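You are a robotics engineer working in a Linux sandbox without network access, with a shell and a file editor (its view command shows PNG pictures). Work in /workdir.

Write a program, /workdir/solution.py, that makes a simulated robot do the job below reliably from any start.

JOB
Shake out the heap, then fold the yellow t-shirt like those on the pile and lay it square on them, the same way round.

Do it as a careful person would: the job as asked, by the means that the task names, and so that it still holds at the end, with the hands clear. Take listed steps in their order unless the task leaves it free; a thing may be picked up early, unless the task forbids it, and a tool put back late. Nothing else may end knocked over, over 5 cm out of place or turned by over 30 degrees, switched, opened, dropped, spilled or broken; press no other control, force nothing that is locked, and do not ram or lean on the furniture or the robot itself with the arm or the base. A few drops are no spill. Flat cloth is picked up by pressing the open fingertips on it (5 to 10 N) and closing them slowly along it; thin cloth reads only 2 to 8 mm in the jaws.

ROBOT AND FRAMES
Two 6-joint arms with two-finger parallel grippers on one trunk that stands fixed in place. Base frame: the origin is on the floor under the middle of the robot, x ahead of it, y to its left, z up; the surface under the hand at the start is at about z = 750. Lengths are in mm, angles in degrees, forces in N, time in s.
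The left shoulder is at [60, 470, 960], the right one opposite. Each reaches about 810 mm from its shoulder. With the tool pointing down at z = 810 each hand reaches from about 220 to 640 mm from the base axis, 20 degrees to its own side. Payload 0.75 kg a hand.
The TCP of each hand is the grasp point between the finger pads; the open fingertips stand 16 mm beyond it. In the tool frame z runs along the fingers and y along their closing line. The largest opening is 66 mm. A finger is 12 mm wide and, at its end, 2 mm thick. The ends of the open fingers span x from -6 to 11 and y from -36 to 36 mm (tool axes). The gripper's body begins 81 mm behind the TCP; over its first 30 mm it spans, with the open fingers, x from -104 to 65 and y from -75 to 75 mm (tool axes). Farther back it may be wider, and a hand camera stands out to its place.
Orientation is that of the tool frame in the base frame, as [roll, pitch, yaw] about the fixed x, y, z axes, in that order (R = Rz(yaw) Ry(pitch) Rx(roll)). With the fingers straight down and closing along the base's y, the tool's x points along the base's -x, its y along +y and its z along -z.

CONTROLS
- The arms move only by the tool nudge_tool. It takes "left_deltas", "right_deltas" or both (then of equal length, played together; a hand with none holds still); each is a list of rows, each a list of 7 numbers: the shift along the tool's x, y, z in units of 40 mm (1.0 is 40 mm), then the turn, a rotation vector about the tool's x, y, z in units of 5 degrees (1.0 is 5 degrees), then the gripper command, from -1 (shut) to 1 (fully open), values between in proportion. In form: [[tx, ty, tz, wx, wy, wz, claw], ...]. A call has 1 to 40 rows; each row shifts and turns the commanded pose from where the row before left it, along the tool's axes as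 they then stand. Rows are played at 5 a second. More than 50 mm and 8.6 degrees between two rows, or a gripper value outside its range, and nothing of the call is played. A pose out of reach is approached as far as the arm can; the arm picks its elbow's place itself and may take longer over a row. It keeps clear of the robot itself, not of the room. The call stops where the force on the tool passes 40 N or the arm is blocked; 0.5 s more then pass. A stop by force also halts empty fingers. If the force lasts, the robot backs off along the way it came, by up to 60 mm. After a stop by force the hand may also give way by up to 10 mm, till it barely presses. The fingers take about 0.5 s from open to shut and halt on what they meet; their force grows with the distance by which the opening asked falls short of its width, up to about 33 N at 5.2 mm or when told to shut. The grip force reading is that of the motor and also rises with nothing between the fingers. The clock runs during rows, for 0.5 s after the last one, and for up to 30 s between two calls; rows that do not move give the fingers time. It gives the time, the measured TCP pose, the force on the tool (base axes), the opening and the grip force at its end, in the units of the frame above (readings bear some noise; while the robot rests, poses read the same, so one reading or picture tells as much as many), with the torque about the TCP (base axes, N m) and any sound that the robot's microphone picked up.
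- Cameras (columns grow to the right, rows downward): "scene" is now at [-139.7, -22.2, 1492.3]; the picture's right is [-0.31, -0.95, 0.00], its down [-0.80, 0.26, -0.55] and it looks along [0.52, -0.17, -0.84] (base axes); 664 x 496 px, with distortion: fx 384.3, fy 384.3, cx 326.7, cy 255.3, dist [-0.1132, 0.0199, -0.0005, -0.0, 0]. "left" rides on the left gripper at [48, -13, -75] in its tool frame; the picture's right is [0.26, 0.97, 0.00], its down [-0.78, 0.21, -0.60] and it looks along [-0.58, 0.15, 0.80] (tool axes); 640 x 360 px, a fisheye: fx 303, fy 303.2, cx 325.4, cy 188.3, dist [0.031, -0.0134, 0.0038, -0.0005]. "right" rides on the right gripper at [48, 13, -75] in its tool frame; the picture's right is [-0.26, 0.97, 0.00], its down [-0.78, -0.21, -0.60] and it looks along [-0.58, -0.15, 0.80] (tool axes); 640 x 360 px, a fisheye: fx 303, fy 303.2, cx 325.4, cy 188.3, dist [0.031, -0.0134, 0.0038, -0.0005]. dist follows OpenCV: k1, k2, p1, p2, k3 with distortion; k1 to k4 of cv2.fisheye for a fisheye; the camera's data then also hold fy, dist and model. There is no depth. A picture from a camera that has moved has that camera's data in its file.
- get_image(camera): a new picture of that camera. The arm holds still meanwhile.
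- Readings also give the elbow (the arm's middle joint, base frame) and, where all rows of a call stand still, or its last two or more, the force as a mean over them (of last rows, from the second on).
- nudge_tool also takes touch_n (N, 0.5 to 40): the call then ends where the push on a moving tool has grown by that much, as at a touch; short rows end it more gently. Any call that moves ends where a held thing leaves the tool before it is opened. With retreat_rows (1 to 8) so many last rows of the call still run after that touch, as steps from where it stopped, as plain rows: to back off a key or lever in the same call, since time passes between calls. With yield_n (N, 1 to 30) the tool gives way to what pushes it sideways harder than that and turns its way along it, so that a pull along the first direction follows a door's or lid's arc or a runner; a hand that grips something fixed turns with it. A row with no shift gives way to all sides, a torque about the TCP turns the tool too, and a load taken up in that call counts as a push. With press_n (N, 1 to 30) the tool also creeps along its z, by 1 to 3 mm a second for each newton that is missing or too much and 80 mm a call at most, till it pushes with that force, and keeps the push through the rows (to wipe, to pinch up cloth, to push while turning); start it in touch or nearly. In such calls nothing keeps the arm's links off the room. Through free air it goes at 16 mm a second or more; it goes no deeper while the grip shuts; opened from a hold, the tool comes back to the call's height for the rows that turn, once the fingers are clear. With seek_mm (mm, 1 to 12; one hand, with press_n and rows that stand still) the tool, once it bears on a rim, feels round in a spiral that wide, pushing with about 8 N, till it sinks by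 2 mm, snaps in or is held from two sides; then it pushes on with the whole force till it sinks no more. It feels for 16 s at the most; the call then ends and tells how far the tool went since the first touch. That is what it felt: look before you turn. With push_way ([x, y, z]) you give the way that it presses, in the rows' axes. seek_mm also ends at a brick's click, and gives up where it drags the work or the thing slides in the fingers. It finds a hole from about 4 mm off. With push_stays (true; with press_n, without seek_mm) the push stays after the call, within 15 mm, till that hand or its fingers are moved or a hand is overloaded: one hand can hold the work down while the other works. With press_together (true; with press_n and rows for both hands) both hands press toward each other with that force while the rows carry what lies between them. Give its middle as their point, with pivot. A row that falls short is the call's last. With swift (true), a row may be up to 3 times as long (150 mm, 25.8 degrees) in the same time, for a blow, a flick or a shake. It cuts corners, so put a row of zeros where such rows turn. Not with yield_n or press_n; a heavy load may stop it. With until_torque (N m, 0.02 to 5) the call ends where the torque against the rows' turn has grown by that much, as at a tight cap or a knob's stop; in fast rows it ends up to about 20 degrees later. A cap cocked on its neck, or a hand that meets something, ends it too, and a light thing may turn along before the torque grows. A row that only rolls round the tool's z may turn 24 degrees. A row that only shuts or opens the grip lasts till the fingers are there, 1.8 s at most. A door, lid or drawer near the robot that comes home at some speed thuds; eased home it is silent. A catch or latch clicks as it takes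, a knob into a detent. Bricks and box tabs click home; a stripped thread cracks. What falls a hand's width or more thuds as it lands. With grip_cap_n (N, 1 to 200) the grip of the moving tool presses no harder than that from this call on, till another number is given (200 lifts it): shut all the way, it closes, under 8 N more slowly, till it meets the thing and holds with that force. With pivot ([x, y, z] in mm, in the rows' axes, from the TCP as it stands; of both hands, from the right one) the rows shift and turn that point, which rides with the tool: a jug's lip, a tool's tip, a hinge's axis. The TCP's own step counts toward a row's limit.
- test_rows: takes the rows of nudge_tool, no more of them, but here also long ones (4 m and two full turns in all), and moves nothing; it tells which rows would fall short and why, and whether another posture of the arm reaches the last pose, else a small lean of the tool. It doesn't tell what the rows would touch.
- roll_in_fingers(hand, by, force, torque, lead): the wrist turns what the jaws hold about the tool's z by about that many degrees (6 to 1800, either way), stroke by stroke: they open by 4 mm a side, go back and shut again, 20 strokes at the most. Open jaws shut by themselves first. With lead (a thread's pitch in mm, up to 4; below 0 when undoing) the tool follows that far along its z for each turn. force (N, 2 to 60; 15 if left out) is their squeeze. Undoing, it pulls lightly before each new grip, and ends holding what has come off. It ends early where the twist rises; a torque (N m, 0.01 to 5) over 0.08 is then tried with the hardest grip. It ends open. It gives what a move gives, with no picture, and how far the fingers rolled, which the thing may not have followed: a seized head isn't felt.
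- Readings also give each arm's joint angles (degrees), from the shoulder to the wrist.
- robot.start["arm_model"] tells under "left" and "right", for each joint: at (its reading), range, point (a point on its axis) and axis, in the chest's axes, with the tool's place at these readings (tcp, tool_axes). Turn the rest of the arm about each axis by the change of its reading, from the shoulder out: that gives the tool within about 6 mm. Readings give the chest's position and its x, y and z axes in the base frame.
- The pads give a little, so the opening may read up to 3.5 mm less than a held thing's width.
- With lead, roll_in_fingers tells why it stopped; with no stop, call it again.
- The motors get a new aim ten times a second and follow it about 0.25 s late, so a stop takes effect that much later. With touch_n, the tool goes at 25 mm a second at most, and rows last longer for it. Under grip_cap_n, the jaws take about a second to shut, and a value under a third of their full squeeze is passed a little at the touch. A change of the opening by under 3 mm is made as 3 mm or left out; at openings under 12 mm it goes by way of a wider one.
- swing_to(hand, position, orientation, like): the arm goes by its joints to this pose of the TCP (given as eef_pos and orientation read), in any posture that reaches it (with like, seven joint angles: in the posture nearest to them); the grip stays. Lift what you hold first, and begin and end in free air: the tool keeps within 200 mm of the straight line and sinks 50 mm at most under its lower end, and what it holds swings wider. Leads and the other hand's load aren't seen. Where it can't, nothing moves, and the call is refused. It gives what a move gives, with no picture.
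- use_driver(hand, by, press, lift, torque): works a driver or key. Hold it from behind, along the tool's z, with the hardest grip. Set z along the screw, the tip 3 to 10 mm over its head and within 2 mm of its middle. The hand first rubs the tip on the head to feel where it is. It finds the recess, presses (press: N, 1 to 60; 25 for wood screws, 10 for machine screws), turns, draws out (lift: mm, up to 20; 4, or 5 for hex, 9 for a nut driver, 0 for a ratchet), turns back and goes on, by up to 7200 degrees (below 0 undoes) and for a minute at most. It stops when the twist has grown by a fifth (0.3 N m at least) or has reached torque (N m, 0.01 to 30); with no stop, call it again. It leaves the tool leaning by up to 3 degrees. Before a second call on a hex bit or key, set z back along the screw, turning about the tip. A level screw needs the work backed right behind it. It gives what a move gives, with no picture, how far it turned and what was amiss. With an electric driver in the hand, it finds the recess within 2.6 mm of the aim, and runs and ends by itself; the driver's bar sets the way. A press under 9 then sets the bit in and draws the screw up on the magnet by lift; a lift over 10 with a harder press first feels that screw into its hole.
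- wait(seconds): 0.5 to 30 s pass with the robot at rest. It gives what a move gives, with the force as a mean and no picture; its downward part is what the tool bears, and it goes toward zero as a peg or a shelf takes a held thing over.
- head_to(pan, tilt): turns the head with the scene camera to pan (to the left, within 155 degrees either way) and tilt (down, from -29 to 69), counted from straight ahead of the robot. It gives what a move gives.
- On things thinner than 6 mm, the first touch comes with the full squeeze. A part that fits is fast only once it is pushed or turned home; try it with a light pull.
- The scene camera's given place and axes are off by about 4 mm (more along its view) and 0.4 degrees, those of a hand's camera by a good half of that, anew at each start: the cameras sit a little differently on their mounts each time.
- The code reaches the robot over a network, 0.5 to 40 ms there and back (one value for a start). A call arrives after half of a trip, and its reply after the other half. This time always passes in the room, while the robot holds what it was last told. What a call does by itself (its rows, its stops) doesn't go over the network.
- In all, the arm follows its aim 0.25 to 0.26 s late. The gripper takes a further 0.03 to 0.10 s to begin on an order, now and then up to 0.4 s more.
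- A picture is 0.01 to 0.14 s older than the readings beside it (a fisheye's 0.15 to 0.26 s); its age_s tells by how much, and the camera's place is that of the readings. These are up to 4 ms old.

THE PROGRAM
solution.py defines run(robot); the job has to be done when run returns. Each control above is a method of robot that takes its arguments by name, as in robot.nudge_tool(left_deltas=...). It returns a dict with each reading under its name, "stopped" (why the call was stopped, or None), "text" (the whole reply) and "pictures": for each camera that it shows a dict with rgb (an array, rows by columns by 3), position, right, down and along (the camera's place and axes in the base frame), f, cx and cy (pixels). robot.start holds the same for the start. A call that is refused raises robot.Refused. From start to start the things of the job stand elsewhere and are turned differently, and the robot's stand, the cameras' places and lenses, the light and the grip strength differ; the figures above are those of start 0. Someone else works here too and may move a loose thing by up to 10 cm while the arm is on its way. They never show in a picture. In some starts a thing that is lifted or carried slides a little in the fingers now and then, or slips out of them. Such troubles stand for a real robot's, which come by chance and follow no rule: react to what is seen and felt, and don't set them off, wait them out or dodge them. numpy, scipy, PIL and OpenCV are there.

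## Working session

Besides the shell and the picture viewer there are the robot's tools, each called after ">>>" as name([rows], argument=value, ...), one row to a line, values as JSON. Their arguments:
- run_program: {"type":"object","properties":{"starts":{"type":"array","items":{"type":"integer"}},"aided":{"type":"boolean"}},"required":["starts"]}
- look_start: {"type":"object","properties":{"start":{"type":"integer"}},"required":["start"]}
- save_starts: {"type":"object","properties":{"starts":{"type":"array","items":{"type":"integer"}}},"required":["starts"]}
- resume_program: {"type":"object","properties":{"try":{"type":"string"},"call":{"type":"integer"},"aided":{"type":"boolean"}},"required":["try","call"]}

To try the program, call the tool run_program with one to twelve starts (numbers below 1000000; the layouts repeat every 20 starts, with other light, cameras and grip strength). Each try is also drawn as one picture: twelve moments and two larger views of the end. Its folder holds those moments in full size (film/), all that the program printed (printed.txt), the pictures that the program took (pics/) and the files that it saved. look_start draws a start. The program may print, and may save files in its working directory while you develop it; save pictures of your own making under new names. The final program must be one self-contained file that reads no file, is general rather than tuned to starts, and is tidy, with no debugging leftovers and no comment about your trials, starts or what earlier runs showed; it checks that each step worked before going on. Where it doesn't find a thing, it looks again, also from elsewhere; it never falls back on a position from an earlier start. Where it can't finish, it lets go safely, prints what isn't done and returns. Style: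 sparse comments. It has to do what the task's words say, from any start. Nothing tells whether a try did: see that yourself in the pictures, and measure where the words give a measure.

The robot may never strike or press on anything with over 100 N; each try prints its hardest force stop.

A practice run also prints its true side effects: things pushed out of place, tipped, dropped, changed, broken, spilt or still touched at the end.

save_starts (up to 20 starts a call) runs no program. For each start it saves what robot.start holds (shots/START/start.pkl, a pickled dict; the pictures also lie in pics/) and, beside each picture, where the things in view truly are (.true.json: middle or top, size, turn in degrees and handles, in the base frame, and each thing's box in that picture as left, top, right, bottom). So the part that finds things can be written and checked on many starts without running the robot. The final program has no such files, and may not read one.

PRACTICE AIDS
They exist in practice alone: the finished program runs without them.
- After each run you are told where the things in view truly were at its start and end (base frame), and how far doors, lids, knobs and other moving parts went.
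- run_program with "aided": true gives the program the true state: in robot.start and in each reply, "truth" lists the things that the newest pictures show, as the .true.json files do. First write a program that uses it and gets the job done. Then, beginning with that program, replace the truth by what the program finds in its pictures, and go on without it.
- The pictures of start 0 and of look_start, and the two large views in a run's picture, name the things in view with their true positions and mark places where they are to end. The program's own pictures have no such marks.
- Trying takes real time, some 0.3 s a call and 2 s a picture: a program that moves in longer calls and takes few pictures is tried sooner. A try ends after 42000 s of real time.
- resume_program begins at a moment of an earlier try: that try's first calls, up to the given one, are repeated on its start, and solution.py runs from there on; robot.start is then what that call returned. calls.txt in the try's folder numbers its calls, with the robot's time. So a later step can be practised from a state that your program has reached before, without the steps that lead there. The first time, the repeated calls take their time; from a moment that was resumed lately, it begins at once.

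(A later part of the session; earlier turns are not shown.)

```bash
cd /workdir && wc -l m/*.py && cat m/a_base.py m/b_vis.py
```

```text
   234 m/a_base.py
     9 m/all.py
   103 m/b2_board.py
   266 m/b_vis.py
     8 m/build.py
   143 m/c_push.py
   502 m/d_job.py
    58 m/dbg.py
    35 m/dry.py
    19 m/dry6.py
    20 m/dry7.py
    19 m/dry8.py
    19 m/dry9.py
    23 m/fake.py
    28 m/hang.py
    26 m/hang2.py
    14 m/lab.py
     8 m/lay.py
    21 m/pic.py
   106 m/r_fold.py
    14 m/r_probe.py
    18 m/r_push.py
    34 m/r_push2.py
     8 m/r_t5.py
    15 m/raw.py
    45 m/reg.py
    38 m/res.py
    15 m/res2.py
    29 m/seq.py
    13 m/shot.py
    18 m/sk.py
    13 m/st.py
    18 m/stages.py
    20 m/strokes.py
    20 m/t5.py
    11 m/t_back.py
    16 m/t_board.py
    11 m/t_board2.py
    13 m/t_f1.py
    12 m/t_fl.py
    15 m/t_flat.py
    20 m/t_lag.py
    17 m/t_lean.py
    29 m/t_plan.py
    21 m/t_reg.py
    15 m/t_table.py
    20 m/t_tilt.py
    26 m/t_tip.py
    24 m/t_top.py
    13 m/t_tw.py
    15 m/tail.py
    15 m/tv.py
   135 m/x10.py
   133 m/x11.py
   106 m/x6.py
   105 m/x7.py
    81 m/x8.py
   130 m/x9.py
  2962 total
"""Shakes out a heaped t-shirt, folds it and lays it on the pile."""
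import re

import cv2
import numpy as np
from scipy import ndimage as ndi
from scipy.optimize import least_squares
from scipy.spatial.transform import Rotation as Rot

TABLE, PILE_TOP = 750, 804
HANDS = ('left', 'right')
SIDE = {'left': 1, 'right': -1}
SHOULDER = {h: np.array([60., 470 * SIDE[h], 960]) for h in HANDS}
TIP, WRIST = 16, 216
HAND_BODY = np.array([[x, s * y, -97] for x, y in ((-104, 25), (-30, 75), (30, 75), (65, 25)) for s in (-1, 1)])


class Trouble(Exception):
    pass


# ---------------------------------------------------------------- geometry

def dirv(a):
    return np.array([np.cos(np.radians(a)), np.sin(np.radians(a))])


def axes(a):
    return dirv(a), dirv(a + 90)


def heading(v):
    return np.degrees(np.arctan2(v[1], v[0]))


def wrap(a, period=360):
    return (a + period / 2) % period - period / 2


def turned(v, a):
    c, s = np.cos(np.radians(a)), np.sin(np.radians(a))
    return np.stack([c * v[..., 0] - s * v[..., 1], s * v[..., 0] + c * v[..., 1]], -1)


def v3(xy, z=0):
    return np.array([xy[0], xy[1], z], float)


def rot(axis, deg):
    return Rot.from_rotvec(np.asarray(axis, float) * np.radians(deg)).as_matrix()


def blend(R0, R1, f):
    return Rot.from_rotvec(Rot.from_matrix(R1 @ R0.T).as_rotvec() * f).as_matrix() @ R0


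def tool(a, pitch, side=0):
    """Fingers leaning toward heading a and closing across it, then tipped sideways."""
    return rot(v3(dirv(a)), side) @ rot([0, 0, 1], a) @ rot([0, -1, 0], pitch) @ np.diag([-1., 1, -1])


def sideways(h, a, tilt, roll):
    """Fingers leaning in from the hand's own side of an axis a; they close across that axis at roll 0 and 180."""
    return tool(a - SIDE[h] * 90, tilt) @ rot([0, 0, 1], SIDE[h] * (90 - roll))


def dipped(R, inward, deg):
    """R tipped so that its outer fingertip sinks and the inner one rises."""
    axis = np.cross(R[:, 1] * np.sign(R[:2, 1] @ inward), [0, 0, 1])
    return rot(axis / np.linalg.norm(axis), deg) @ R


def radial(h, p):
    return heading(np.asarray(p)[:2] - SHOULDER[h][:2])


def reachable(h, p, R):
    """Whether fingertip poses are clear of the joints' limits, the straight wrist and the robot's platform."""
    z = R[..., 2]
    w = p - WRIST * z - SHOULDER[h]
    d = np.linalg.norm(w, axis=-1)
    turn, rise = np.arctan2(w[..., 1], w[..., 0]), np.arcsin(w[..., 2] / d)
    bend = np.arccos(np.minimum(d / 606, 1))
    fore = np.stack([np.cos(rise - bend) * np.cos(turn), np.cos(rise - bend) * np.sin(turn), np.sin(rise - bend)], -1)
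    across = np.stack([-np.sin(turn), np.cos(turn), 0 * turn], -1)
    hinge = np.cross(fore, z)
    pitch = np.degrees(np.arccos((fore * z).sum(-1).clip(-1, 1)))
    twist = np.degrees(np.arctan2((z * across).sum(-1), (hinge * across).sum(-1)))
    roll = np.degrees(np.arctan2((hinge * R[..., 0]).sum(-1), (hinge * R[..., 1]).sum(-1)))
    body = np.asarray(p)[..., None, :] + HAND_BODY @ np.swapaxes(R, -1, -2)
    clear = ((body[..., 0] > 188) | (body[..., 2] > 860)).all(-1) & ((w[..., 0] > 160) | (w[..., 2] > -70))
    return ((d < 596) & (d > 170) & (np.degrees(rise + bend) > 11) & (pitch > 12) & (pitch < 120)
            & (abs(twist) < np.minimum(3.2 * pitch, 130)) & (abs(roll) < 168) & clear)


LEANS = np.array([np.eye(3)] + [rot(v3(dirv(a)), t) for t in range(2, 72, 2) for a in range(0, 360, 10)])


def fit(h, p, R, opening=None):
    """The reachable pose at p, or just short of it, whose orientation is nearest to R."""
    for short in range(0, 31, 3):
        q = np.array(p, float) - v3(short * dirv(radial(h, p)))
        ok = reachable(h, q, LEANS @ R)
        if ok.any():
            if short: print('SHORT', h, short, np.array(p, float))  #D
            return q, LEANS[ok.argmax()] @ R, opening
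    raise Trouble('a place is out of reach')


def distance(h, p):
    return np.linalg.norm(np.asarray(p)[..., :2] - SHOULDER[h][:2], axis=-1)


def outward(h, p, pitch=0, opening=None):
    """A pose at p that leans away from the shoulder, by pitch if the arm can."""
    options = np.array([tool(radial(h, p), t) for t in sorted(range(75), key=lambda t: abs(t - pitch))])
    return fit(h, p, options[reachable(h, np.array(p, float), options).argmax()], opening)


# ---------------------------------------------------------------- arms

class Arms:
    """Moves the fingertips through poses (place, orientation, opening) in the base frame."""

    def __init__(self, robot):
        self.robot, self.state = robot, robot.start
        self.aim = {h: self.pose(h) for h in HANDS}
        self.opening = {h: self.width(h) for h in HANDS}
        self.adrift = set()

    def pose(self, h):
        R = Rot.from_euler('xyz', self.state[h + '_orientation'], degrees=True).as_matrix()
        return self.state[h + '_eef_pos'] + TIP * R[:, 2], R

    def lag(self, h):
        return self.pose(h)[0] - self.aim[h][0]

    def width(self, h):
        return self.state[h + '_gripper_width']

    def picture(self, camera='scene'):
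        return self.robot.get_image(camera=camera)['pictures'][camera]

    def steps(self, h, goal, count):
        (p0, R0), (p1, R1, opening) = self.aim[h], goal
        w0, w1 = self.opening[h], self.opening[h] if opening is None else opening
        for k in np.arange(1, count + 1) / count:
            (p, R), after = self.aim[h], (p0 + k * (p1 - p0), blend(R0, R1, k))
            self.aim[h], self.opening[h] = after, w0 + k * (w1 - w0)
            shift = R.T @ (after[0] - p - TIP * (after[1][:, 2] - R[:, 2]))
            turn = np.degrees(Rot.from_matrix(R.T @ after[1]).as_rotvec())
            row = [*(shift / 40).tolist(), *(turn / 5).tolist(), float(np.clip(self.opening[h] / 33 - 1, -1, 1))]
            yield row, (*after, self.opening[h])

    def move(self, *legs, swift=False, touching=False, **feel):
        """A leg gives each hand a pose or a function for one, and may give its least 'rows' or its longest 'step'."""
        used = [h for h in HANDS if any(h in leg for leg in legs)]
        plan, scale = {h: [] for h in used}, 3 if swift else 1
        for leg in legs:
            goals = {h: leg.get(h, (*self.aim[h], None)) for h in used}
            goals = {h: g(self, h) if callable(g) else g for h, g in goals.items()}
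            count = leg.get('rows', 1)
            for h, (p, R, _) in goals.items():
                p0, R0 = self.aim[h]
                way = np.linalg.norm(p - p0 - TIP * (R[:, 2] - R0[:, 2]))
                turn = np.degrees(Rot.from_matrix(R0.T @ R).magnitude())
                count = max(count, way / leg.get('step', 46 * scale), turn / (8.3 * scale))
            for h in used:
                plan[h] += self.steps(h, goals[h], int(np.ceil(count - 1e-6)))
        for i in range(0, len(plan[used[0]]), 40):
            rows = {h + '_deltas': [row for row, _ in plan[h][i:i + 40]] for h in used}
            self.state = self.robot.nudge_tool(swift=swift, **rows, **feel)
            stop = self.state['stopped'] or ''
            short = re.search(r'out of reach.*?row (\d+).*?short by ([\d.]+)', self.state['text'])
            if not stop and not short:
                continue
            done = i + int((re.findall(r'in row (\d+)', stop) or [short[1] if short else 1])[0]) - 1
            for h in used:
                self.aim[h], self.opening[h] = self.pose(h), plan[h][done][1][2]
            self.adrift.update(used)
            if touching and stop:
                return
            if stop and 'left the tool' not in stop or short and float(short[2]) > 45:
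                raise Trouble(stop or 'a move fell short')
            rest = [{h: plan[h][k][1] for h in used} for k in range(done + bool(short), len(plan[used[0]]))]
            return rest and self.move(*rest, swift=swift, touching=touching, **feel)

    def holds(self, h):
        return self.opening[h] == 0 and self.width(h) > 0.6

    def softness(self, h):
        """Millimetres the hand yields upward per newton."""
        return 0.35 + 1.0 * (max(0, distance(h, self.aim[h][0]) - 400) / 300) ** 2

    def press(self, hands, force=10):
        for _ in range(10):
            missing = {h: force - max(self.state[h + '_contact_force'][2], 2) for h in hands}
            down = {h: v3(-0.25 * dirv(radial(h, self.aim[h][0])), -1) for h in hands}
            leg = {h: by(down[h] * (f + 1) * self.softness(h)) for h, f in missing.items() if f > 2}
            if not leg:
                return
            self.move(leg, touching=True)
        raise Trouble('the fingers found nothing to press on')

    def park(self, hands=HANDS):
        rest = {h: (np.array([290., SIDE[h] * 500, 1030]), tool(-SIDE[h] * 10, 0), 46) for h in hands}
        for h in sorted(self.adrift & set(hands)):
            p, R, _ = rest[h]
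            self.state = self.robot.swing_to(
                hand=h, position=(p - TIP * R[:, 2]).tolist(), like=[0, 0, 0, 95, 0, 85, 0],
                orientation=Rot.from_matrix(R).as_euler('xyz', degrees=True).tolist())
            self.aim[h] = p, R
            self.adrift.remove(h)
        self.move(rest, swift=True)

    def withdraw(self, hands=HANDS):
        """Lets go and parks; a hand that is held up tries again after the other one."""
        self.move(each(by((0, 0, 4), 32), hands, rows=2), touching=True)
        for h in [*hands, *hands]:
            if self.aim[h][0][2] < 870:
                self.move({h: by(v3(-20 * dirv(radial(h, self.aim[h][0])), 90), back=40)}, touching=True)
        self.park(hands)


def by(shift=(0, 0, 0), opening=None, back=0):
    def goal(arms, h):
        p, R = arms.aim[h]
        return fit(h, p + shift - back * R[:, 2], R, opening)
    return goal


def each(goal, hands=HANDS, **options):
    return dict({h: goal for h in hands}, **options)


# ---------------------------------------------------------------- seeing

RES = 2.0
XS, YS = np.arange(1000, 150, -RES), np.arange(800, -800, -RES)


def project(pic, points):
    d = np.asarray(points, float) - pic['position']
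    x, y, z = d @ pic['right'], d @ pic['down'], d @ pic['along']
    k = np.asarray(pic['dist'], float)
    if pic.get('model') == 'fisheye':
        r = np.hypot(x, y) + 1e-9
        t = np.arctan2(r, z)
        s = t * (1 + k[0] * t**2 + k[1] * t**4 + k[2] * t**6 + k[3] * t**8) / r
        u, v = x * s, y * s
    else:
        x, y = x / np.maximum(z, 1e-3), y / np.maximum(z, 1e-3)
        r2 = x * x + y * y
        s = 1 + k[0] * r2 + k[1] * r2**2 + k[4] * r2**3
        u = x * s + 2 * k[2] * x * y + k[3] * (r2 + 2 * x * x)
        v = y * s + k[2] * (r2 + 2 * y * y) + 2 * k[3] * x * y
    return np.stack([pic['f'] * u + pic['cx'], pic.get('fy', pic['f']) * v + pic['cy']], -1)


def sample(pic, xy, z):
    uv = project(pic, np.dstack([xy, np.broadcast_to(z, xy.shape[:2])])).astype(np.float32)
    return cv2.remap(np.ascontiguousarray(pic['rgb']), uv[..., 0], uv[..., 1], cv2.INTER_LINEAR).astype(np.float32)


def to_xy(px):
    px = np.asarray(px, float)
    return np.stack([XS[0] - RES * px[..., 1], YS[0] - RES * px[..., 0]], -1)


def to_px(xy):
    xy = np.asarray(xy, float)
    return np.stack([(YS[0] - xy[..., 1]) / RES, (XS[0] - xy[..., 0]) / RES], -1)


GRID = np.dstack(np.meshgrid(XS, YS, indexing='ij'))


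def top_view(pic, z, xy=GRID):
    """The picture laid out on the level z, in units of the table's colour."""
    table = sample(pic, np.dstack(np.mgrid[250:750:6, -350:350:6]), TABLE).reshape(-1, 3)
    return sample(pic, xy, z) / np.median(table[table[:, 2] >= np.percentile(table[table.any(1), 2], 60)], 0)


def table_mask(pic):
    light = cv2.morphologyEx((top_view(pic, TABLE)[..., 0] > .6).astype(np.uint8), cv2.MORPH_OPEN, np.ones((9, 9)))
    top = max(cv2.findContours(light, cv2.RETR_EXTERNAL, cv2.CHAIN_APPROX_SIMPLE)[0], key=cv2.contourArea)
    return cv2.fillConvexPoly(0 * light, cv2.convexHull(top), 1)


def yellow(im):
    r, g, b = im[..., 0] + 1e-3, im[..., 1], im[..., 2]
    m = (b < 0.68 * r) & (g > 0.70 * r) & (r > 0.2)
    return cv2.morphologyEx(m.astype(np.uint8), cv2.MORPH_OPEN, np.ones((3, 3), np.uint8))


def corners(pose, hu, hv):
    e, n = axes(pose[2])
    return np.array([pose[:2] + su * hu * e + sv * hv * n for su, sv in ((1, 1), (-1, 1), (-1, -1), (1, -1))])


def shirt_mask(pic, pile, z):
    m = yellow(top_view(pic, z))
    cam = np.asarray(pic['position'])
    hidden = [cam[:2] + (corners(pile, hu, hv) - cam[:2]) * (cam[2] - z) / (cam[2] - top)
              for top, hu, hv in ((750, 134, 124), (810, 124, 104))]
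    cv2.fillConvexPoly(m, cv2.convexHull(to_px(np.vstack(hidden)).astype(np.int32)), 0)
    count, labels, stats, middles = cv2.connectedComponentsWithStats(m)
    near = [i for i in range(1, count)
            if abs(to_xy(middles[i])[1]) < 500 and to_xy(middles[i])[0] < 850 and stats[i, 4] > 1500]
    return ndi.binary_fill_holes(labels == max(near, key=lambda i: stats[i, 4], default=-1)).astype(np.uint8)


def outline(mask):
    c = max(cv2.findContours(mask, cv2.RETR_EXTERNAL, cv2.CHAIN_APPROX_NONE)[0], key=len)[:, 0]
    return to_xy(ndi.gaussian_filter1d(c.astype(float), 1.5, axis=0, mode='wrap'))


def edge_points(scene, mask, thick, eye):
    """The cloth's silhouette as another camera at eye would see it, with outward normals."""
    C = outline(mask)[::3]
    t = np.roll(C, -2, 0) - np.roll(C, 2, 0)
    N = np.stack([t[:, 1], -t[:, 0]], -1) / (np.linalg.norm(t, axis=1, keepdims=True) + 1e-9)
    N *= np.sign(((C - C.mean(0)) * N).sum())

    def height(cam):
        away = C - cam[:2]
        return TABLE + 2 + (thick - 2) * np.clip(.3 + (N * away).sum(1) / np.linalg.norm(away, axis=1), 0, 1)
    cam = np.asarray(scene['position'])
    C = cam[:2] + (C - cam[:2]) * ((cam[2] - height(cam)) / (cam[2] - TABLE - thick / 2))[:, None]
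    shown = C[:, 0] > 228
    return np.column_stack([C, height(np.asarray(eye))])[shown], np.column_stack([N, 0 * N[:, 0]])[shown]


def cloth_or_ground(pic, spread=1.):
    """1 where a hand's camera shows cloth, -1 where it shows the table, 0 on the fingers."""
    im = cv2.GaussianBlur(pic['rgb'], (0, 0), 1).astype(np.float32) + 1e-3
    light = im[..., 0] / np.percentile(im[..., 0], 85)
    pale, warm = im[..., 2] / im[..., 0], (im[..., 1] > .66 * im[..., 0]) & (light > 0.15)
    cloth = warm & (pale < min(.6, np.median(np.r_[pale[warm & (pale < .6)], .6]) + spread))
    above_fingers = np.arange(len(im))[:, None] < 95
    return cloth.astype(np.float32) - (~cloth & ((light > 0.35) | above_fingers & (light > 0.05)))


def find_tip(pic, guess, way, z):
    """The cloth's outermost point along way near guess, in a hand's picture, or None."""
    d = np.dstack(np.meshgrid(*[np.arange(-55., 56)] * 2))
    cloth = ndi.binary_opening(sample(dict(pic, rgb=cloth_or_ground(pic, .16)), guess + d, z) > .5, np.ones((7, 7)))
    edge = d[cloth & ~ndi.binary_erosion(cloth) & (np.linalg.norm(d, axis=-1) < 42)]
    if len(edge) < 15:
        return None
    merit = edge @ way - (edge ** 2).sum(1) / 60
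    return guess + edge[merit > merit.max() - 1.5].mean(0)


def hand_offset(pic, tip, P, N):
    """How far the fingertips truly are from where they are read: fits the hand camera's pose to the cloth's edge."""
    side = cloth_or_ground(pic)
    x, prior = np.zeros(6), np.array([7, 7, 3, 3, 3, 3.])

    def seen(y, Q):
        return project(pic, tip + (Q - tip - y[:3]) @ rot(y[3:], 1))
    for reach in (44, 30, 20, 12, 8, 6):
        uv = seen(x, P)
        normal = (seen(x, P + np.cross([0, 0, 1], N)) - uv)[:, ::-1] * [1, -1]
        normal *= (np.sign((normal * (seen(x, P + N) - uv)).sum(1)) / (np.linalg.norm(normal, axis=1) + 1e-9))[:, None]
        line = (uv[:, None] + np.arange(-reach - 4, reach + 5)[:, None] * normal[:, None]).astype(np.float32)
        profile = cv2.remap(side, line[..., 0], line[..., 1], cv2.INTER_LINEAR)
        edge = ndi.correlate1d(profile, np.array([1, 1, 1, 1, 0, -1, -1, -1, -1]) / 8, axis=1)[:, 4:-4]
        k = np.argmax(edge - 0.2 * abs(np.arange(-reach, reach + 1)) / reach, 1)
        good = edge[np.arange(len(k)), k] > 0.7
        if good.sum() < 15:
            return None
        target = (uv + (k - reach)[:, None] * normal)[good]
        sigma, soft = 750 / np.linalg.norm(P[good] - pic['position'], axis=1) + 0.5, max(1, reach / 8)

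        def residual(y):
            r = ((seen(y, P[good]) - target) * normal[good]).sum(1) / sigma
            return np.r_[0.35 * np.sign(r) * soft * np.sqrt(np.log1p((r / soft) ** 2)), y / prior]
        x = least_squares(residual, x, max_nfev=8).x
    return x


def far_ends(C):
    """The two points of an outline that lie farthest apart, each with the way it points."""
    apart = np.linalg.norm(C[:, None] - C, axis=-1)
    right, left = sorted(C[list(np.unravel_index(apart.argmax(), apart.shape))], key=lambda p: p[1])
    a = heading(left - right)
    near = C[np.linalg.norm(C - left, axis=1) < 50]
    return {'left': (near[(near @ dirv(a - 50)).argmax()], dirv(a - 50), -9 * dirv(a - 10)),
            'right': (right, -dirv(a), 9 * dirv(a))}


def third_corner(C):
    """The point that lies farthest from the line between the far ends, and the end that is farther from it."""
    ends = [p for p, _, _ in far_ends(C).values()]
    corner = C[abs(local(C, ends[0], heading(ends[1] - ends[0]))[1]).argmax()]
    both = sorted((corner, max(ends, key=lambda p: np.linalg.norm(p - corner))), key=lambda p: -p[1])
    ways = [dirv(heading(p - C[np.linalg.norm(C - p, axis=1) < 60].mean(0))) for p in both]
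    return {h: (p, way, -12 * way) for h, p, way in zip(HANDS, both, ways)}


def find_hem(C, depth=120):
    """How well the outline shows a hem, a straight edge of the body's width with square corners, and its heading."""
    def cover(t, off, low, high):
        best, i = np.zeros(12), (t - low) / (high - low) * 12
        on = (i >= 0) & (i < 12)
        np.maximum.at(best, i[on].astype(int), np.exp(-(off[on] / 9) ** 2))
        return best.mean()
    found = [(0, 0)]
    for a in range(-180, 180, 3):
        u, v = local(C, 0, a)
        top = np.percentile(u, 93)
        band = v[(u > top - depth) & (u < top - 25)]
        if len(band) < 20 or np.ptp(band) < 250:
            continue
        mid = (band.max() + band.min()) / 2
        left, right = np.median(band[band > mid]), np.median(band[band < mid])
        edge = u[(u > top - 30) & (v < left - 20) & (v > right + 20)]
        if 250 < left - right < 360 and len(edge) >= 20:
            hem = np.median(edge)
            sides = cover(u, v - left, hem - depth, hem - 15) * cover(u, v - right, hem - depth, hem - 15)
            found.append(((cover(v, u - hem, right + 15, left - 15) ** 2 * sides) ** .25, a))
    return max(found)


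def end_corners(C, a, apart=45):
    u = C @ dirv(a)
    edge = C[u > np.percentile(u, 93) - 60]
    ways = sorted((dirv(a + apart), dirv(a - apart)), key=lambda way: -way[1])
    return {h: (edge[(edge @ way).argmax()], way, -13 * way) for h, way in zip(HANDS, ways)}


def hem_corners(C, a, face_up):
    """The hem's corners, each for the hand that will lay the shirt on its front, or None if the arms would cross."""
    corners = end_corners(C, a)
    left, right = corners.values()
    if (wrap(heading(left[1]) - a) < 0) == face_up:
        return corners
    if abs(wrap(a, 180)) > 62:
        return {'left': right, 'right': left}
    return None if face_up else corners


def side_points(C, origin, a):
    """The hem's right corner and a point of the same side below the sleeve."""
    u, v = local(C, origin, a)
    side = C[(v < 0) & (abs(u + 235) < 10)].mean(0)
    return {'left': (side, dirv(a - 90), 22 * dirv(a + 90)), 'right': end_corners(C, a)['right']}


def sleeve_tips(C, origin, a):
    upper = C[local(C, origin, a)[0] < -250]
    ways = {h: dirv(a + SIDE[h] * 120) for h in HANDS}
    return {h: (upper[(upper @ way).argmax()], way, -12 * way) for h, way in ways.items()}


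def strip_frame(C, a=0, depth=(30, 380)):
    """The middle of the hem and the heading from the collar to the hem, from the two side edges."""
    for _ in range(3):
        e, n = axes(a)
        u, v = C @ e, C @ n
        hem = np.percentile(u, 95)
        band = (u < hem - depth[0]) & (u > max(hem - depth[1], u.min() + 50))
        mid = (v[band].max() + v[band].min()) / 2
        sides = [np.polyfit(u[on] - hem, v[on], 1) for on in (band & (v > mid), band & (v < mid))]
        origin = hem * e + (sides[0][1] + sides[1][1]) / 2 * n
        a += np.degrees(np.arctan((sides[0][0] + sides[1][0]) / 2))
    return origin, a


def collar(C, origin, a):
    u, v = local(C, origin, a)
    near = v[u < u.min() + 16]
    return origin + (u.min() + 8) * dirv(a) + (near.max() + near.min()) / 2 * dirv(a + 90)


def packet_frame(C, a):
    """The collar of a folded shirt and the heading from there to the middle of the fold."""
    a += wrap(cv2.minAreaRect(C.astype(np.float32))[2] - a, 90)
    neck = collar(C, C.mean(0), a)
    u, v = local(C, neck, a)
    near_fold = v[abs(u - u.max() + 45) < 15]
    return neck, a + heading([u.max() - 45, np.percentile(near_fold, [15, 85]).mean()])


def local(C, origin, a):
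    e, n = axes(a)
    return (C - origin) @ e, (C - origin) @ n


def half_width(u, v, at):
    return np.percentile(np.r_[0, v[(abs(u - at) < 10) & (v > 0)]], 80)


def motif(pic, z, middle, radius):
    """The points of the white print near middle."""
    im = top_view(pic, z)
    cloth = yellow(im)
    inside = ndi.binary_fill_holes(cloth) & (cloth == 0) & (im[..., 2] > .8 * im[..., 0])
    return GRID[inside & (np.linalg.norm(GRID - middle, axis=-1) < radius)]
```

```bash
cd /workdir && cat m/b2_board.py m/c_push.py
```

```text
BOARD, FOLDED = np.array([130., 120.]), np.array([114.5, 94.5])


def lookup(im, xy):
    px = to_px(xy)
    return ndi.map_coordinates(im, [px[..., 1], px[..., 0]], order=1)


def ring(inset, count=24):
    t, (hu, hv) = np.linspace(-1, 1, count), BOARD - inset
    return np.concatenate([np.column_stack(np.broadcast_arrays(u * hu, v * hv))
                           for u, v in ((t, 1), (t, -1), (1, t), (-1, t))])


def placed(poses, points):
    return poses[..., None, :2] + turned(points, poses[..., None, 2])


def around(pose, shifts, turns):
    return pose + np.stack(np.meshgrid(shifts, shifts, turns), -1).reshape(-1, 3)


def slate_band(im):
    """Where the board's slate face shows beside cloth, and the cloth."""
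    r, g, b = im[..., 0], im[..., 1], im[..., 2]
    slate = (r > .2) & (r < .6) & (b > .93 * r) & (g > np.where(r > .3, .97, 1.04) * r) & (abs(g - b) < .1 * g)
    cloth = ndi.binary_fill_holes(yellow(im)).astype(np.float32)
    return cv2.blur((slate & (GRID[..., 0] > 215)) * cv2.dilate(cloth, np.ones((31, 31), np.uint8)), (5, 5)), cloth


def fit_board(im, band, pose, reach=5):
    """The pose near the given one that best shows a slate face in a light rim, and how well."""
    for step, count in ((3, reach), (1, 5)):
        near = around(pose, step * np.arange(-count, count + 1.), step * np.arange(-2, 2.1, .5))
        face = placed(near, ring(10))
        rise = (lookup(im[..., 0], placed(near, ring(2.5))) - lookup(im[..., 0], face)).clip(-.1, .35)
        rim = (lookup(band, face) * (rise + .1)).mean(-1)
        pose = near[rim.argmax()]
    return pose, rim.max()


def find_board(pic, last=None):
    """Middle and collar heading of the pile's board, or None."""
    im, top = top_view(pic, TABLE + 12), top_view(pic, PILE_TOP - 6)
    band, cloth = slate_band(im)
    bare = cv2.blur((im[..., 2] > .6) * (1 - cloth), (5, 5))
    seeds = GRID[::5, ::5][((cv2.blur(cloth, (90, 90)) > .4) & (cv2.blur(band, (130, 130)) > .012))[::5, ::5]]
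    poses = np.array([(*p, a) for p in seeds for a in range(0, 90, 6)]).reshape(-1, 3)
    score = (lookup(band - bare, placed(poses, ring(15, 12))) - lookup(band, placed(poses, ring(-5, 12)))).mean(-1)
    while len(poses) and score.max() > 0:
        pose = poses[score.argmax()].copy()
        score[np.linalg.norm(poses[:, :2] - pose[:2], axis=1) < 60] = 0
        white = GRID[(top[..., 2] > .8 * top[..., 0]) & (np.linalg.norm(GRID - pose[:2], axis=-1) < 85)]
        if last is None and len(white) < 200:
            continue
        far_end = heading(pose[:2] - white.mean(0)) if last is None else last[2]
        pose[2] = wrap(far_end + wrap(pose[2] - far_end, 90))
        pose, quality = fit_board(im, band, pose)
        if quality > .08:
            return pose
    return None


def find_collar(im, cloth, d):
    """The lowest point of the collar's seam, a dark arc, in a view with the coordinates d."""
    shade = cv2.GaussianBlur(np.log(im[..., :2].sum(-1) + .02), (0, 0), 1.2)
    seam = cv2.morphologyEx(shade, cv2.MORPH_BLACKHAT, np.ones((9, 9))).clip(0, .1) * ndi.binary_erosion(cloth, iterations=3)
    v = np.linspace(-48, 48, 25)
    poses = np.stack(np.meshgrid(np.arange(35., 112, 2), np.arange(-56., 57, 2), [-4, 0, 4]), -1).reshape(-1, 3)
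    arcs = np.array([placed(poses, np.column_stack([v ** 2 / flat, v])) for flat in (65, 80, 100)]) - d[0, 0]
    score = ndi.map_coordinates(seam, np.moveaxis(arcs, -1, 0), order=1).mean(-1).max(0)
    return poses[score.argmax(), :2]


def flaws(pic, board):
    """What is amiss with the shirt on the pile, in a hand's picture from above."""
    im = top_view(pic, TABLE + 12)
    seen = fit_board(im, slate_band(im)[0], board, 13)[0]
    d = np.dstack(np.mgrid[-170:171, -150:151]).astype(float)
    im = top_view(pic, PILE_TOP + 21, placed(seen + (board - seen) * [.15, .15, 0], d))
    cloth = yellow(im)
    labels = ndi.label(ndi.binary_opening(ndi.binary_fill_holes(cloth), np.ones((7, 7))))[0]
    whole = labels == max(labels[170, 150], 1)
    pale = ndi.label((cloth == 0) & (abs(d) < [100, 80]).all(-1) & (d[..., 0] < 45))[0]
    own, below = np.sort(np.r_[0, 0, np.bincount(pale.ravel())[1:]])[:-3:-1]
    beyond, spike = [], []
    for axis in (0, 1):
        for sign in (1, -1):
            edge = np.where(whole, sign * d[..., axis], 0).max(axis)[abs(d[..., 1 - axis].mean(axis)) < FOLDED[1 - axis] - 10]
            beyond.append(edge.max() - FOLDED[axis])
            spike.append(edge.max() - np.percentile(edge, 70))
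    collar = find_collar(im, cloth, d)
    print('looks', np.array(beyond), np.array(spike), own, below, collar, seen - board)  #D
    DEBUG[:] = [im, collar]  #D
    found = {'it stands over the pile': max(beyond) > 20,
             'something sticks out': spike[0] > 17 or max(spike[1:]) > 13,
             'it is short of the near edge': below > 700,
             'it is not smooth': own < 6700,
             'its collar is off the middle': abs(collar[1]) > 26 or not 46 < collar[0] < 96}
    return [flaw for flaw, shown in found.items() if shown]
DEBUG = []  #D


# ---------------------------------------------------------------- sliding the board

RIM = np.array([(x, y) for x in (-1, -.5, 0, .5, 1) for y in (-1, -.5, 0, .5, 1) if max(abs(x), abs(y)) == 1]) * BOARD
FINGERS = np.array([(-24., -36), (-24, 0), (-24, 36)])
FIRST, SPACING = np.array([300., -555, -52.5]), np.array([15, 15, 7.5])
POSES = FIRST + SPACING * np.moveaxis(np.indices((19, 29, 15)), 0, -1)
HOPELESS = 30.
HEM = np.array([632., 5])
FLAT_SHIRT = np.array([(10, 165), (-270, 165), (-290, 205), (-430, 205),
                       (-430, -205), (-290, -205), (-270, -165), (10, -165)])
PACKET = np.array([(-110, 95), (-370, 95), (-370, -95), (-110, -95)])


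def compose(p, d):
    return np.concatenate([placed(p, d[..., None, :2])[..., 0, :], p[..., 2:] + d[..., 2:]], -1)


def stroke_table():
    """Contact points with their edge's normal, and the board's motion every 10 mm, in the board's frame."""
    contacts, motions = [], []
    for edge in range(4):
        e, n = axes(90 * edge)
        for along in np.linspace(-80, 80, 9):
            a = np.degrees(-along / 20000) * 10 * np.arange(28)
            contacts.append([*(along * n - BOARD[edge % 2] * e), 90 * edge])
            motions.append(np.column_stack([np.cumsum([[0, 0], *turned(10 * e, (a[1:] + a[:-1]) / 2)], 0), a]))
    return np.array(contacts)[:, None], np.array(motions)


CONTACTS, MOTIONS = stroke_table()


def clearance(mask):
    d = ndi.distance_transform_edt(mask == 0) * RES if mask.any() else np.full(mask.shape, 999.)

    def at(xy):
        c = np.round(to_px(xy)).astype(int)
        return d[c[..., 1].clip(0, d.shape[0] - 1), c[..., 0].clip(0, d.shape[1] - 1)]
    return at


def clearance_of(polygon):
    return clearance(cv2.fillPoly(np.zeros(GRID.shape[:2], np.uint8), [to_px(polygon).astype(np.int32)], 1))


def can_push(K, pitch):
    w = K[..., :2] - turned(np.array([WRIST * np.sin(np.radians(pitch)), 0]), K[..., 2]) - SHOULDER['right'][:2]
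    z = TABLE + WRIST * np.cos(np.radians(pitch)) - SHOULDER['right'][2]
    d, ahead = np.sqrt((w ** 2).sum(-1) + z * z), np.cos(np.radians(K[..., 2]))
    return (d > 208) & (d < 574) & (K[..., 0] - (24 + 2.6 * pitch) * ahead > 256 - 20 * abs(ahead))


def off_radial(K):
    return abs(wrap(K[..., 2] - heading(np.moveaxis(K[..., :2] - SHOULDER['right'][:2], -1, 0))))


def read(values, Q):
    index = ((Q - FIRST) / SPACING).reshape(-1, 3).T
    return ndi.map_coordinates(values, index, order=1, cval=HOPELESS).reshape(Q.shape[:-1])


def stretch_of_left(Q):
    """How far the left hand has to reach to lay the shirt on a board."""
    return distance('left', placed(Q, np.array([[140., 70], [-20, 70]]))).max(-1)


def astray(Q, home):
    """1 where a board would no longer count as in its place."""
    return np.maximum(np.linalg.norm(Q[..., :2] - home[:2], axis=-1) / 50, abs(Q[..., 2] - home[2]) / 30)


class Slider:
    """Plans the right hand's strokes that take the board aside, then within reach of both hands, then back home."""

    def __init__(self, table, home):
        self.home, self.on_table = home, clearance(1 - table)
        self.off_flat, self.off_packet = clearance_of(HEM + FLAT_SHIRT), clearance_of(HEM + PACKET)
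        rim = placed(POSES, RIM)
        self.margin = np.minimum(15 + self.on_table(rim) - clearance(table)(rim), rim[..., 0] - 200).min(-1)
        Q, _, cost = self.strokes(POSES.reshape(-1, 3), 2)
        possible = np.nonzero(cost < np.inf)
        start, end, cost = possible[0], Q[possible], cost[possible]
        self.values = {}
        for goal in (Slider.back, Slider.near, Slider.aside):
            best = self.values[goal] = np.minimum(goal(self, POSES), HOPELESS)
            for _ in range(4):
                np.minimum.at(best.reshape(-1), start, cost + read(ndi.gaussian_filter(best, .4), end))

    def back(self, Q):
        return (astray(Q, self.home) / .62) ** 4

    def near(self, Q):
        on_packet = np.maximum(12 - self.off_packet(placed(Q, RIM)).min(-1), 0)
        return read(self.values[Slider.back], Q) + (np.maximum(stretch_of_left(Q) - 765, 0) / 22) ** 2 + on_packet

    def aside(self, Q):
        return read(self.values[Slider.near], Q) + np.maximum(5 - self.off_flat(placed(Q, RIM)), 0).sum(-1)

    def strokes(self, poses, every):
        """The board's and the hand's poses along every stroke, and what it costs to go that far."""
        Q = compose(poses[..., None, None, :], MOTIONS[:, ::every])
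        K = compose(Q, CONTACTS)
        margin = read(self.margin, Q)
        ok = (margin >= np.minimum(margin[..., :1], 0)) & (self.on_table(placed(K[..., :1, :], FINGERS)).min(-1) > 4)
        leaning, upright = (np.logical_and.accumulate(ok & can_push(K, pitch), -1) for pitch in (14, 0))
        # Pushed straight away from the shoulder, the fingertips dive and jam on the table.
        off = np.minimum.accumulate(off_radial(K) + np.minimum(np.arange(K.shape[-2]) * every, 8), -1)
        cost = np.where(leaning, 1, 1.5) + np.maximum(80 - off, 0) / 5
        return Q, K, np.where((leaning | upright) & (off > 73), cost, np.inf)

    def plan(self, pose, goal, off_cloth, failed):
        """The hand's poses along the best stroke that begins unlike the failed ones, or None if staying is as good."""
        Q, K, cost = self.strokes(pose, 1)
        room = off_cloth(placed(Q, RIM)).min(-1)
        free = (room >= min(room[0, 0], 10)) & (off_cloth(placed(K[:, :1], FINGERS)).min(-1) > 14)
        for k in failed:
            free &= np.linalg.norm(K[:, :1, :2] - k[:2], axis=-1) > 30
        cost += read(ndi.gaussian_filter(self.values[goal], .4), Q)
        cost = np.where(np.logical_and.accumulate(free, 1), cost, np.inf)[:, 2:]
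        i, j = np.unravel_index(cost.argmin(), cost.shape)
        return K[i, :j + 3] if cost[i, j] < min(goal(self, pose), HOPELESS) else None


def stroke(arms, K, h='right'):
    """Pushes the board's edge with both fingertips along the poses K."""
    pitch = 14 if can_push(K, 14).all() else 0
    flip, way = rot([0, 0, 1], 180 * (off_radial(K[0]) > 95)), dirv(K[-1, 2])

    def at(k, back, z):
        pose = v3(k[:2] - back * dirv(k[2]), z), tool(k[2], pitch) @ flip, 66
        return {h: fit(h, *pose)} if z > 850 else {h: pose, 'step': 46 if z > 770 else 25}
    arms.move(at(K[0], 24, 900), at(K[0], 24, 790), {}, at(K[0], 24, 753), touching=True)
    if arms.pose(h)[0][2] < 761:
        z = 753 + np.clip(.4 * (arms.state[h + '_contact_force'][2] - 4), 0, 4) * (off_radial(K[0]) < 85)
        back = 3 + np.clip((off_radial(K[-1]) - 110) / 5, 0, 8)
        arms.move(at(K[0], 24, z), *[at(k, back, z) for k in [*K[:-1:2], K[-1]]], {}, touching=True)
        behind = np.clip(-arms.lag(h)[:2] @ way, 0, 20)
        if behind > 4:
            arms.move(at(K[-1], back - behind, z), touching=True)
    arms.move({h: by(v3(-22 * way, 8))}, {h: by(v3(-10 * way, 170))})
    arms.park()
```

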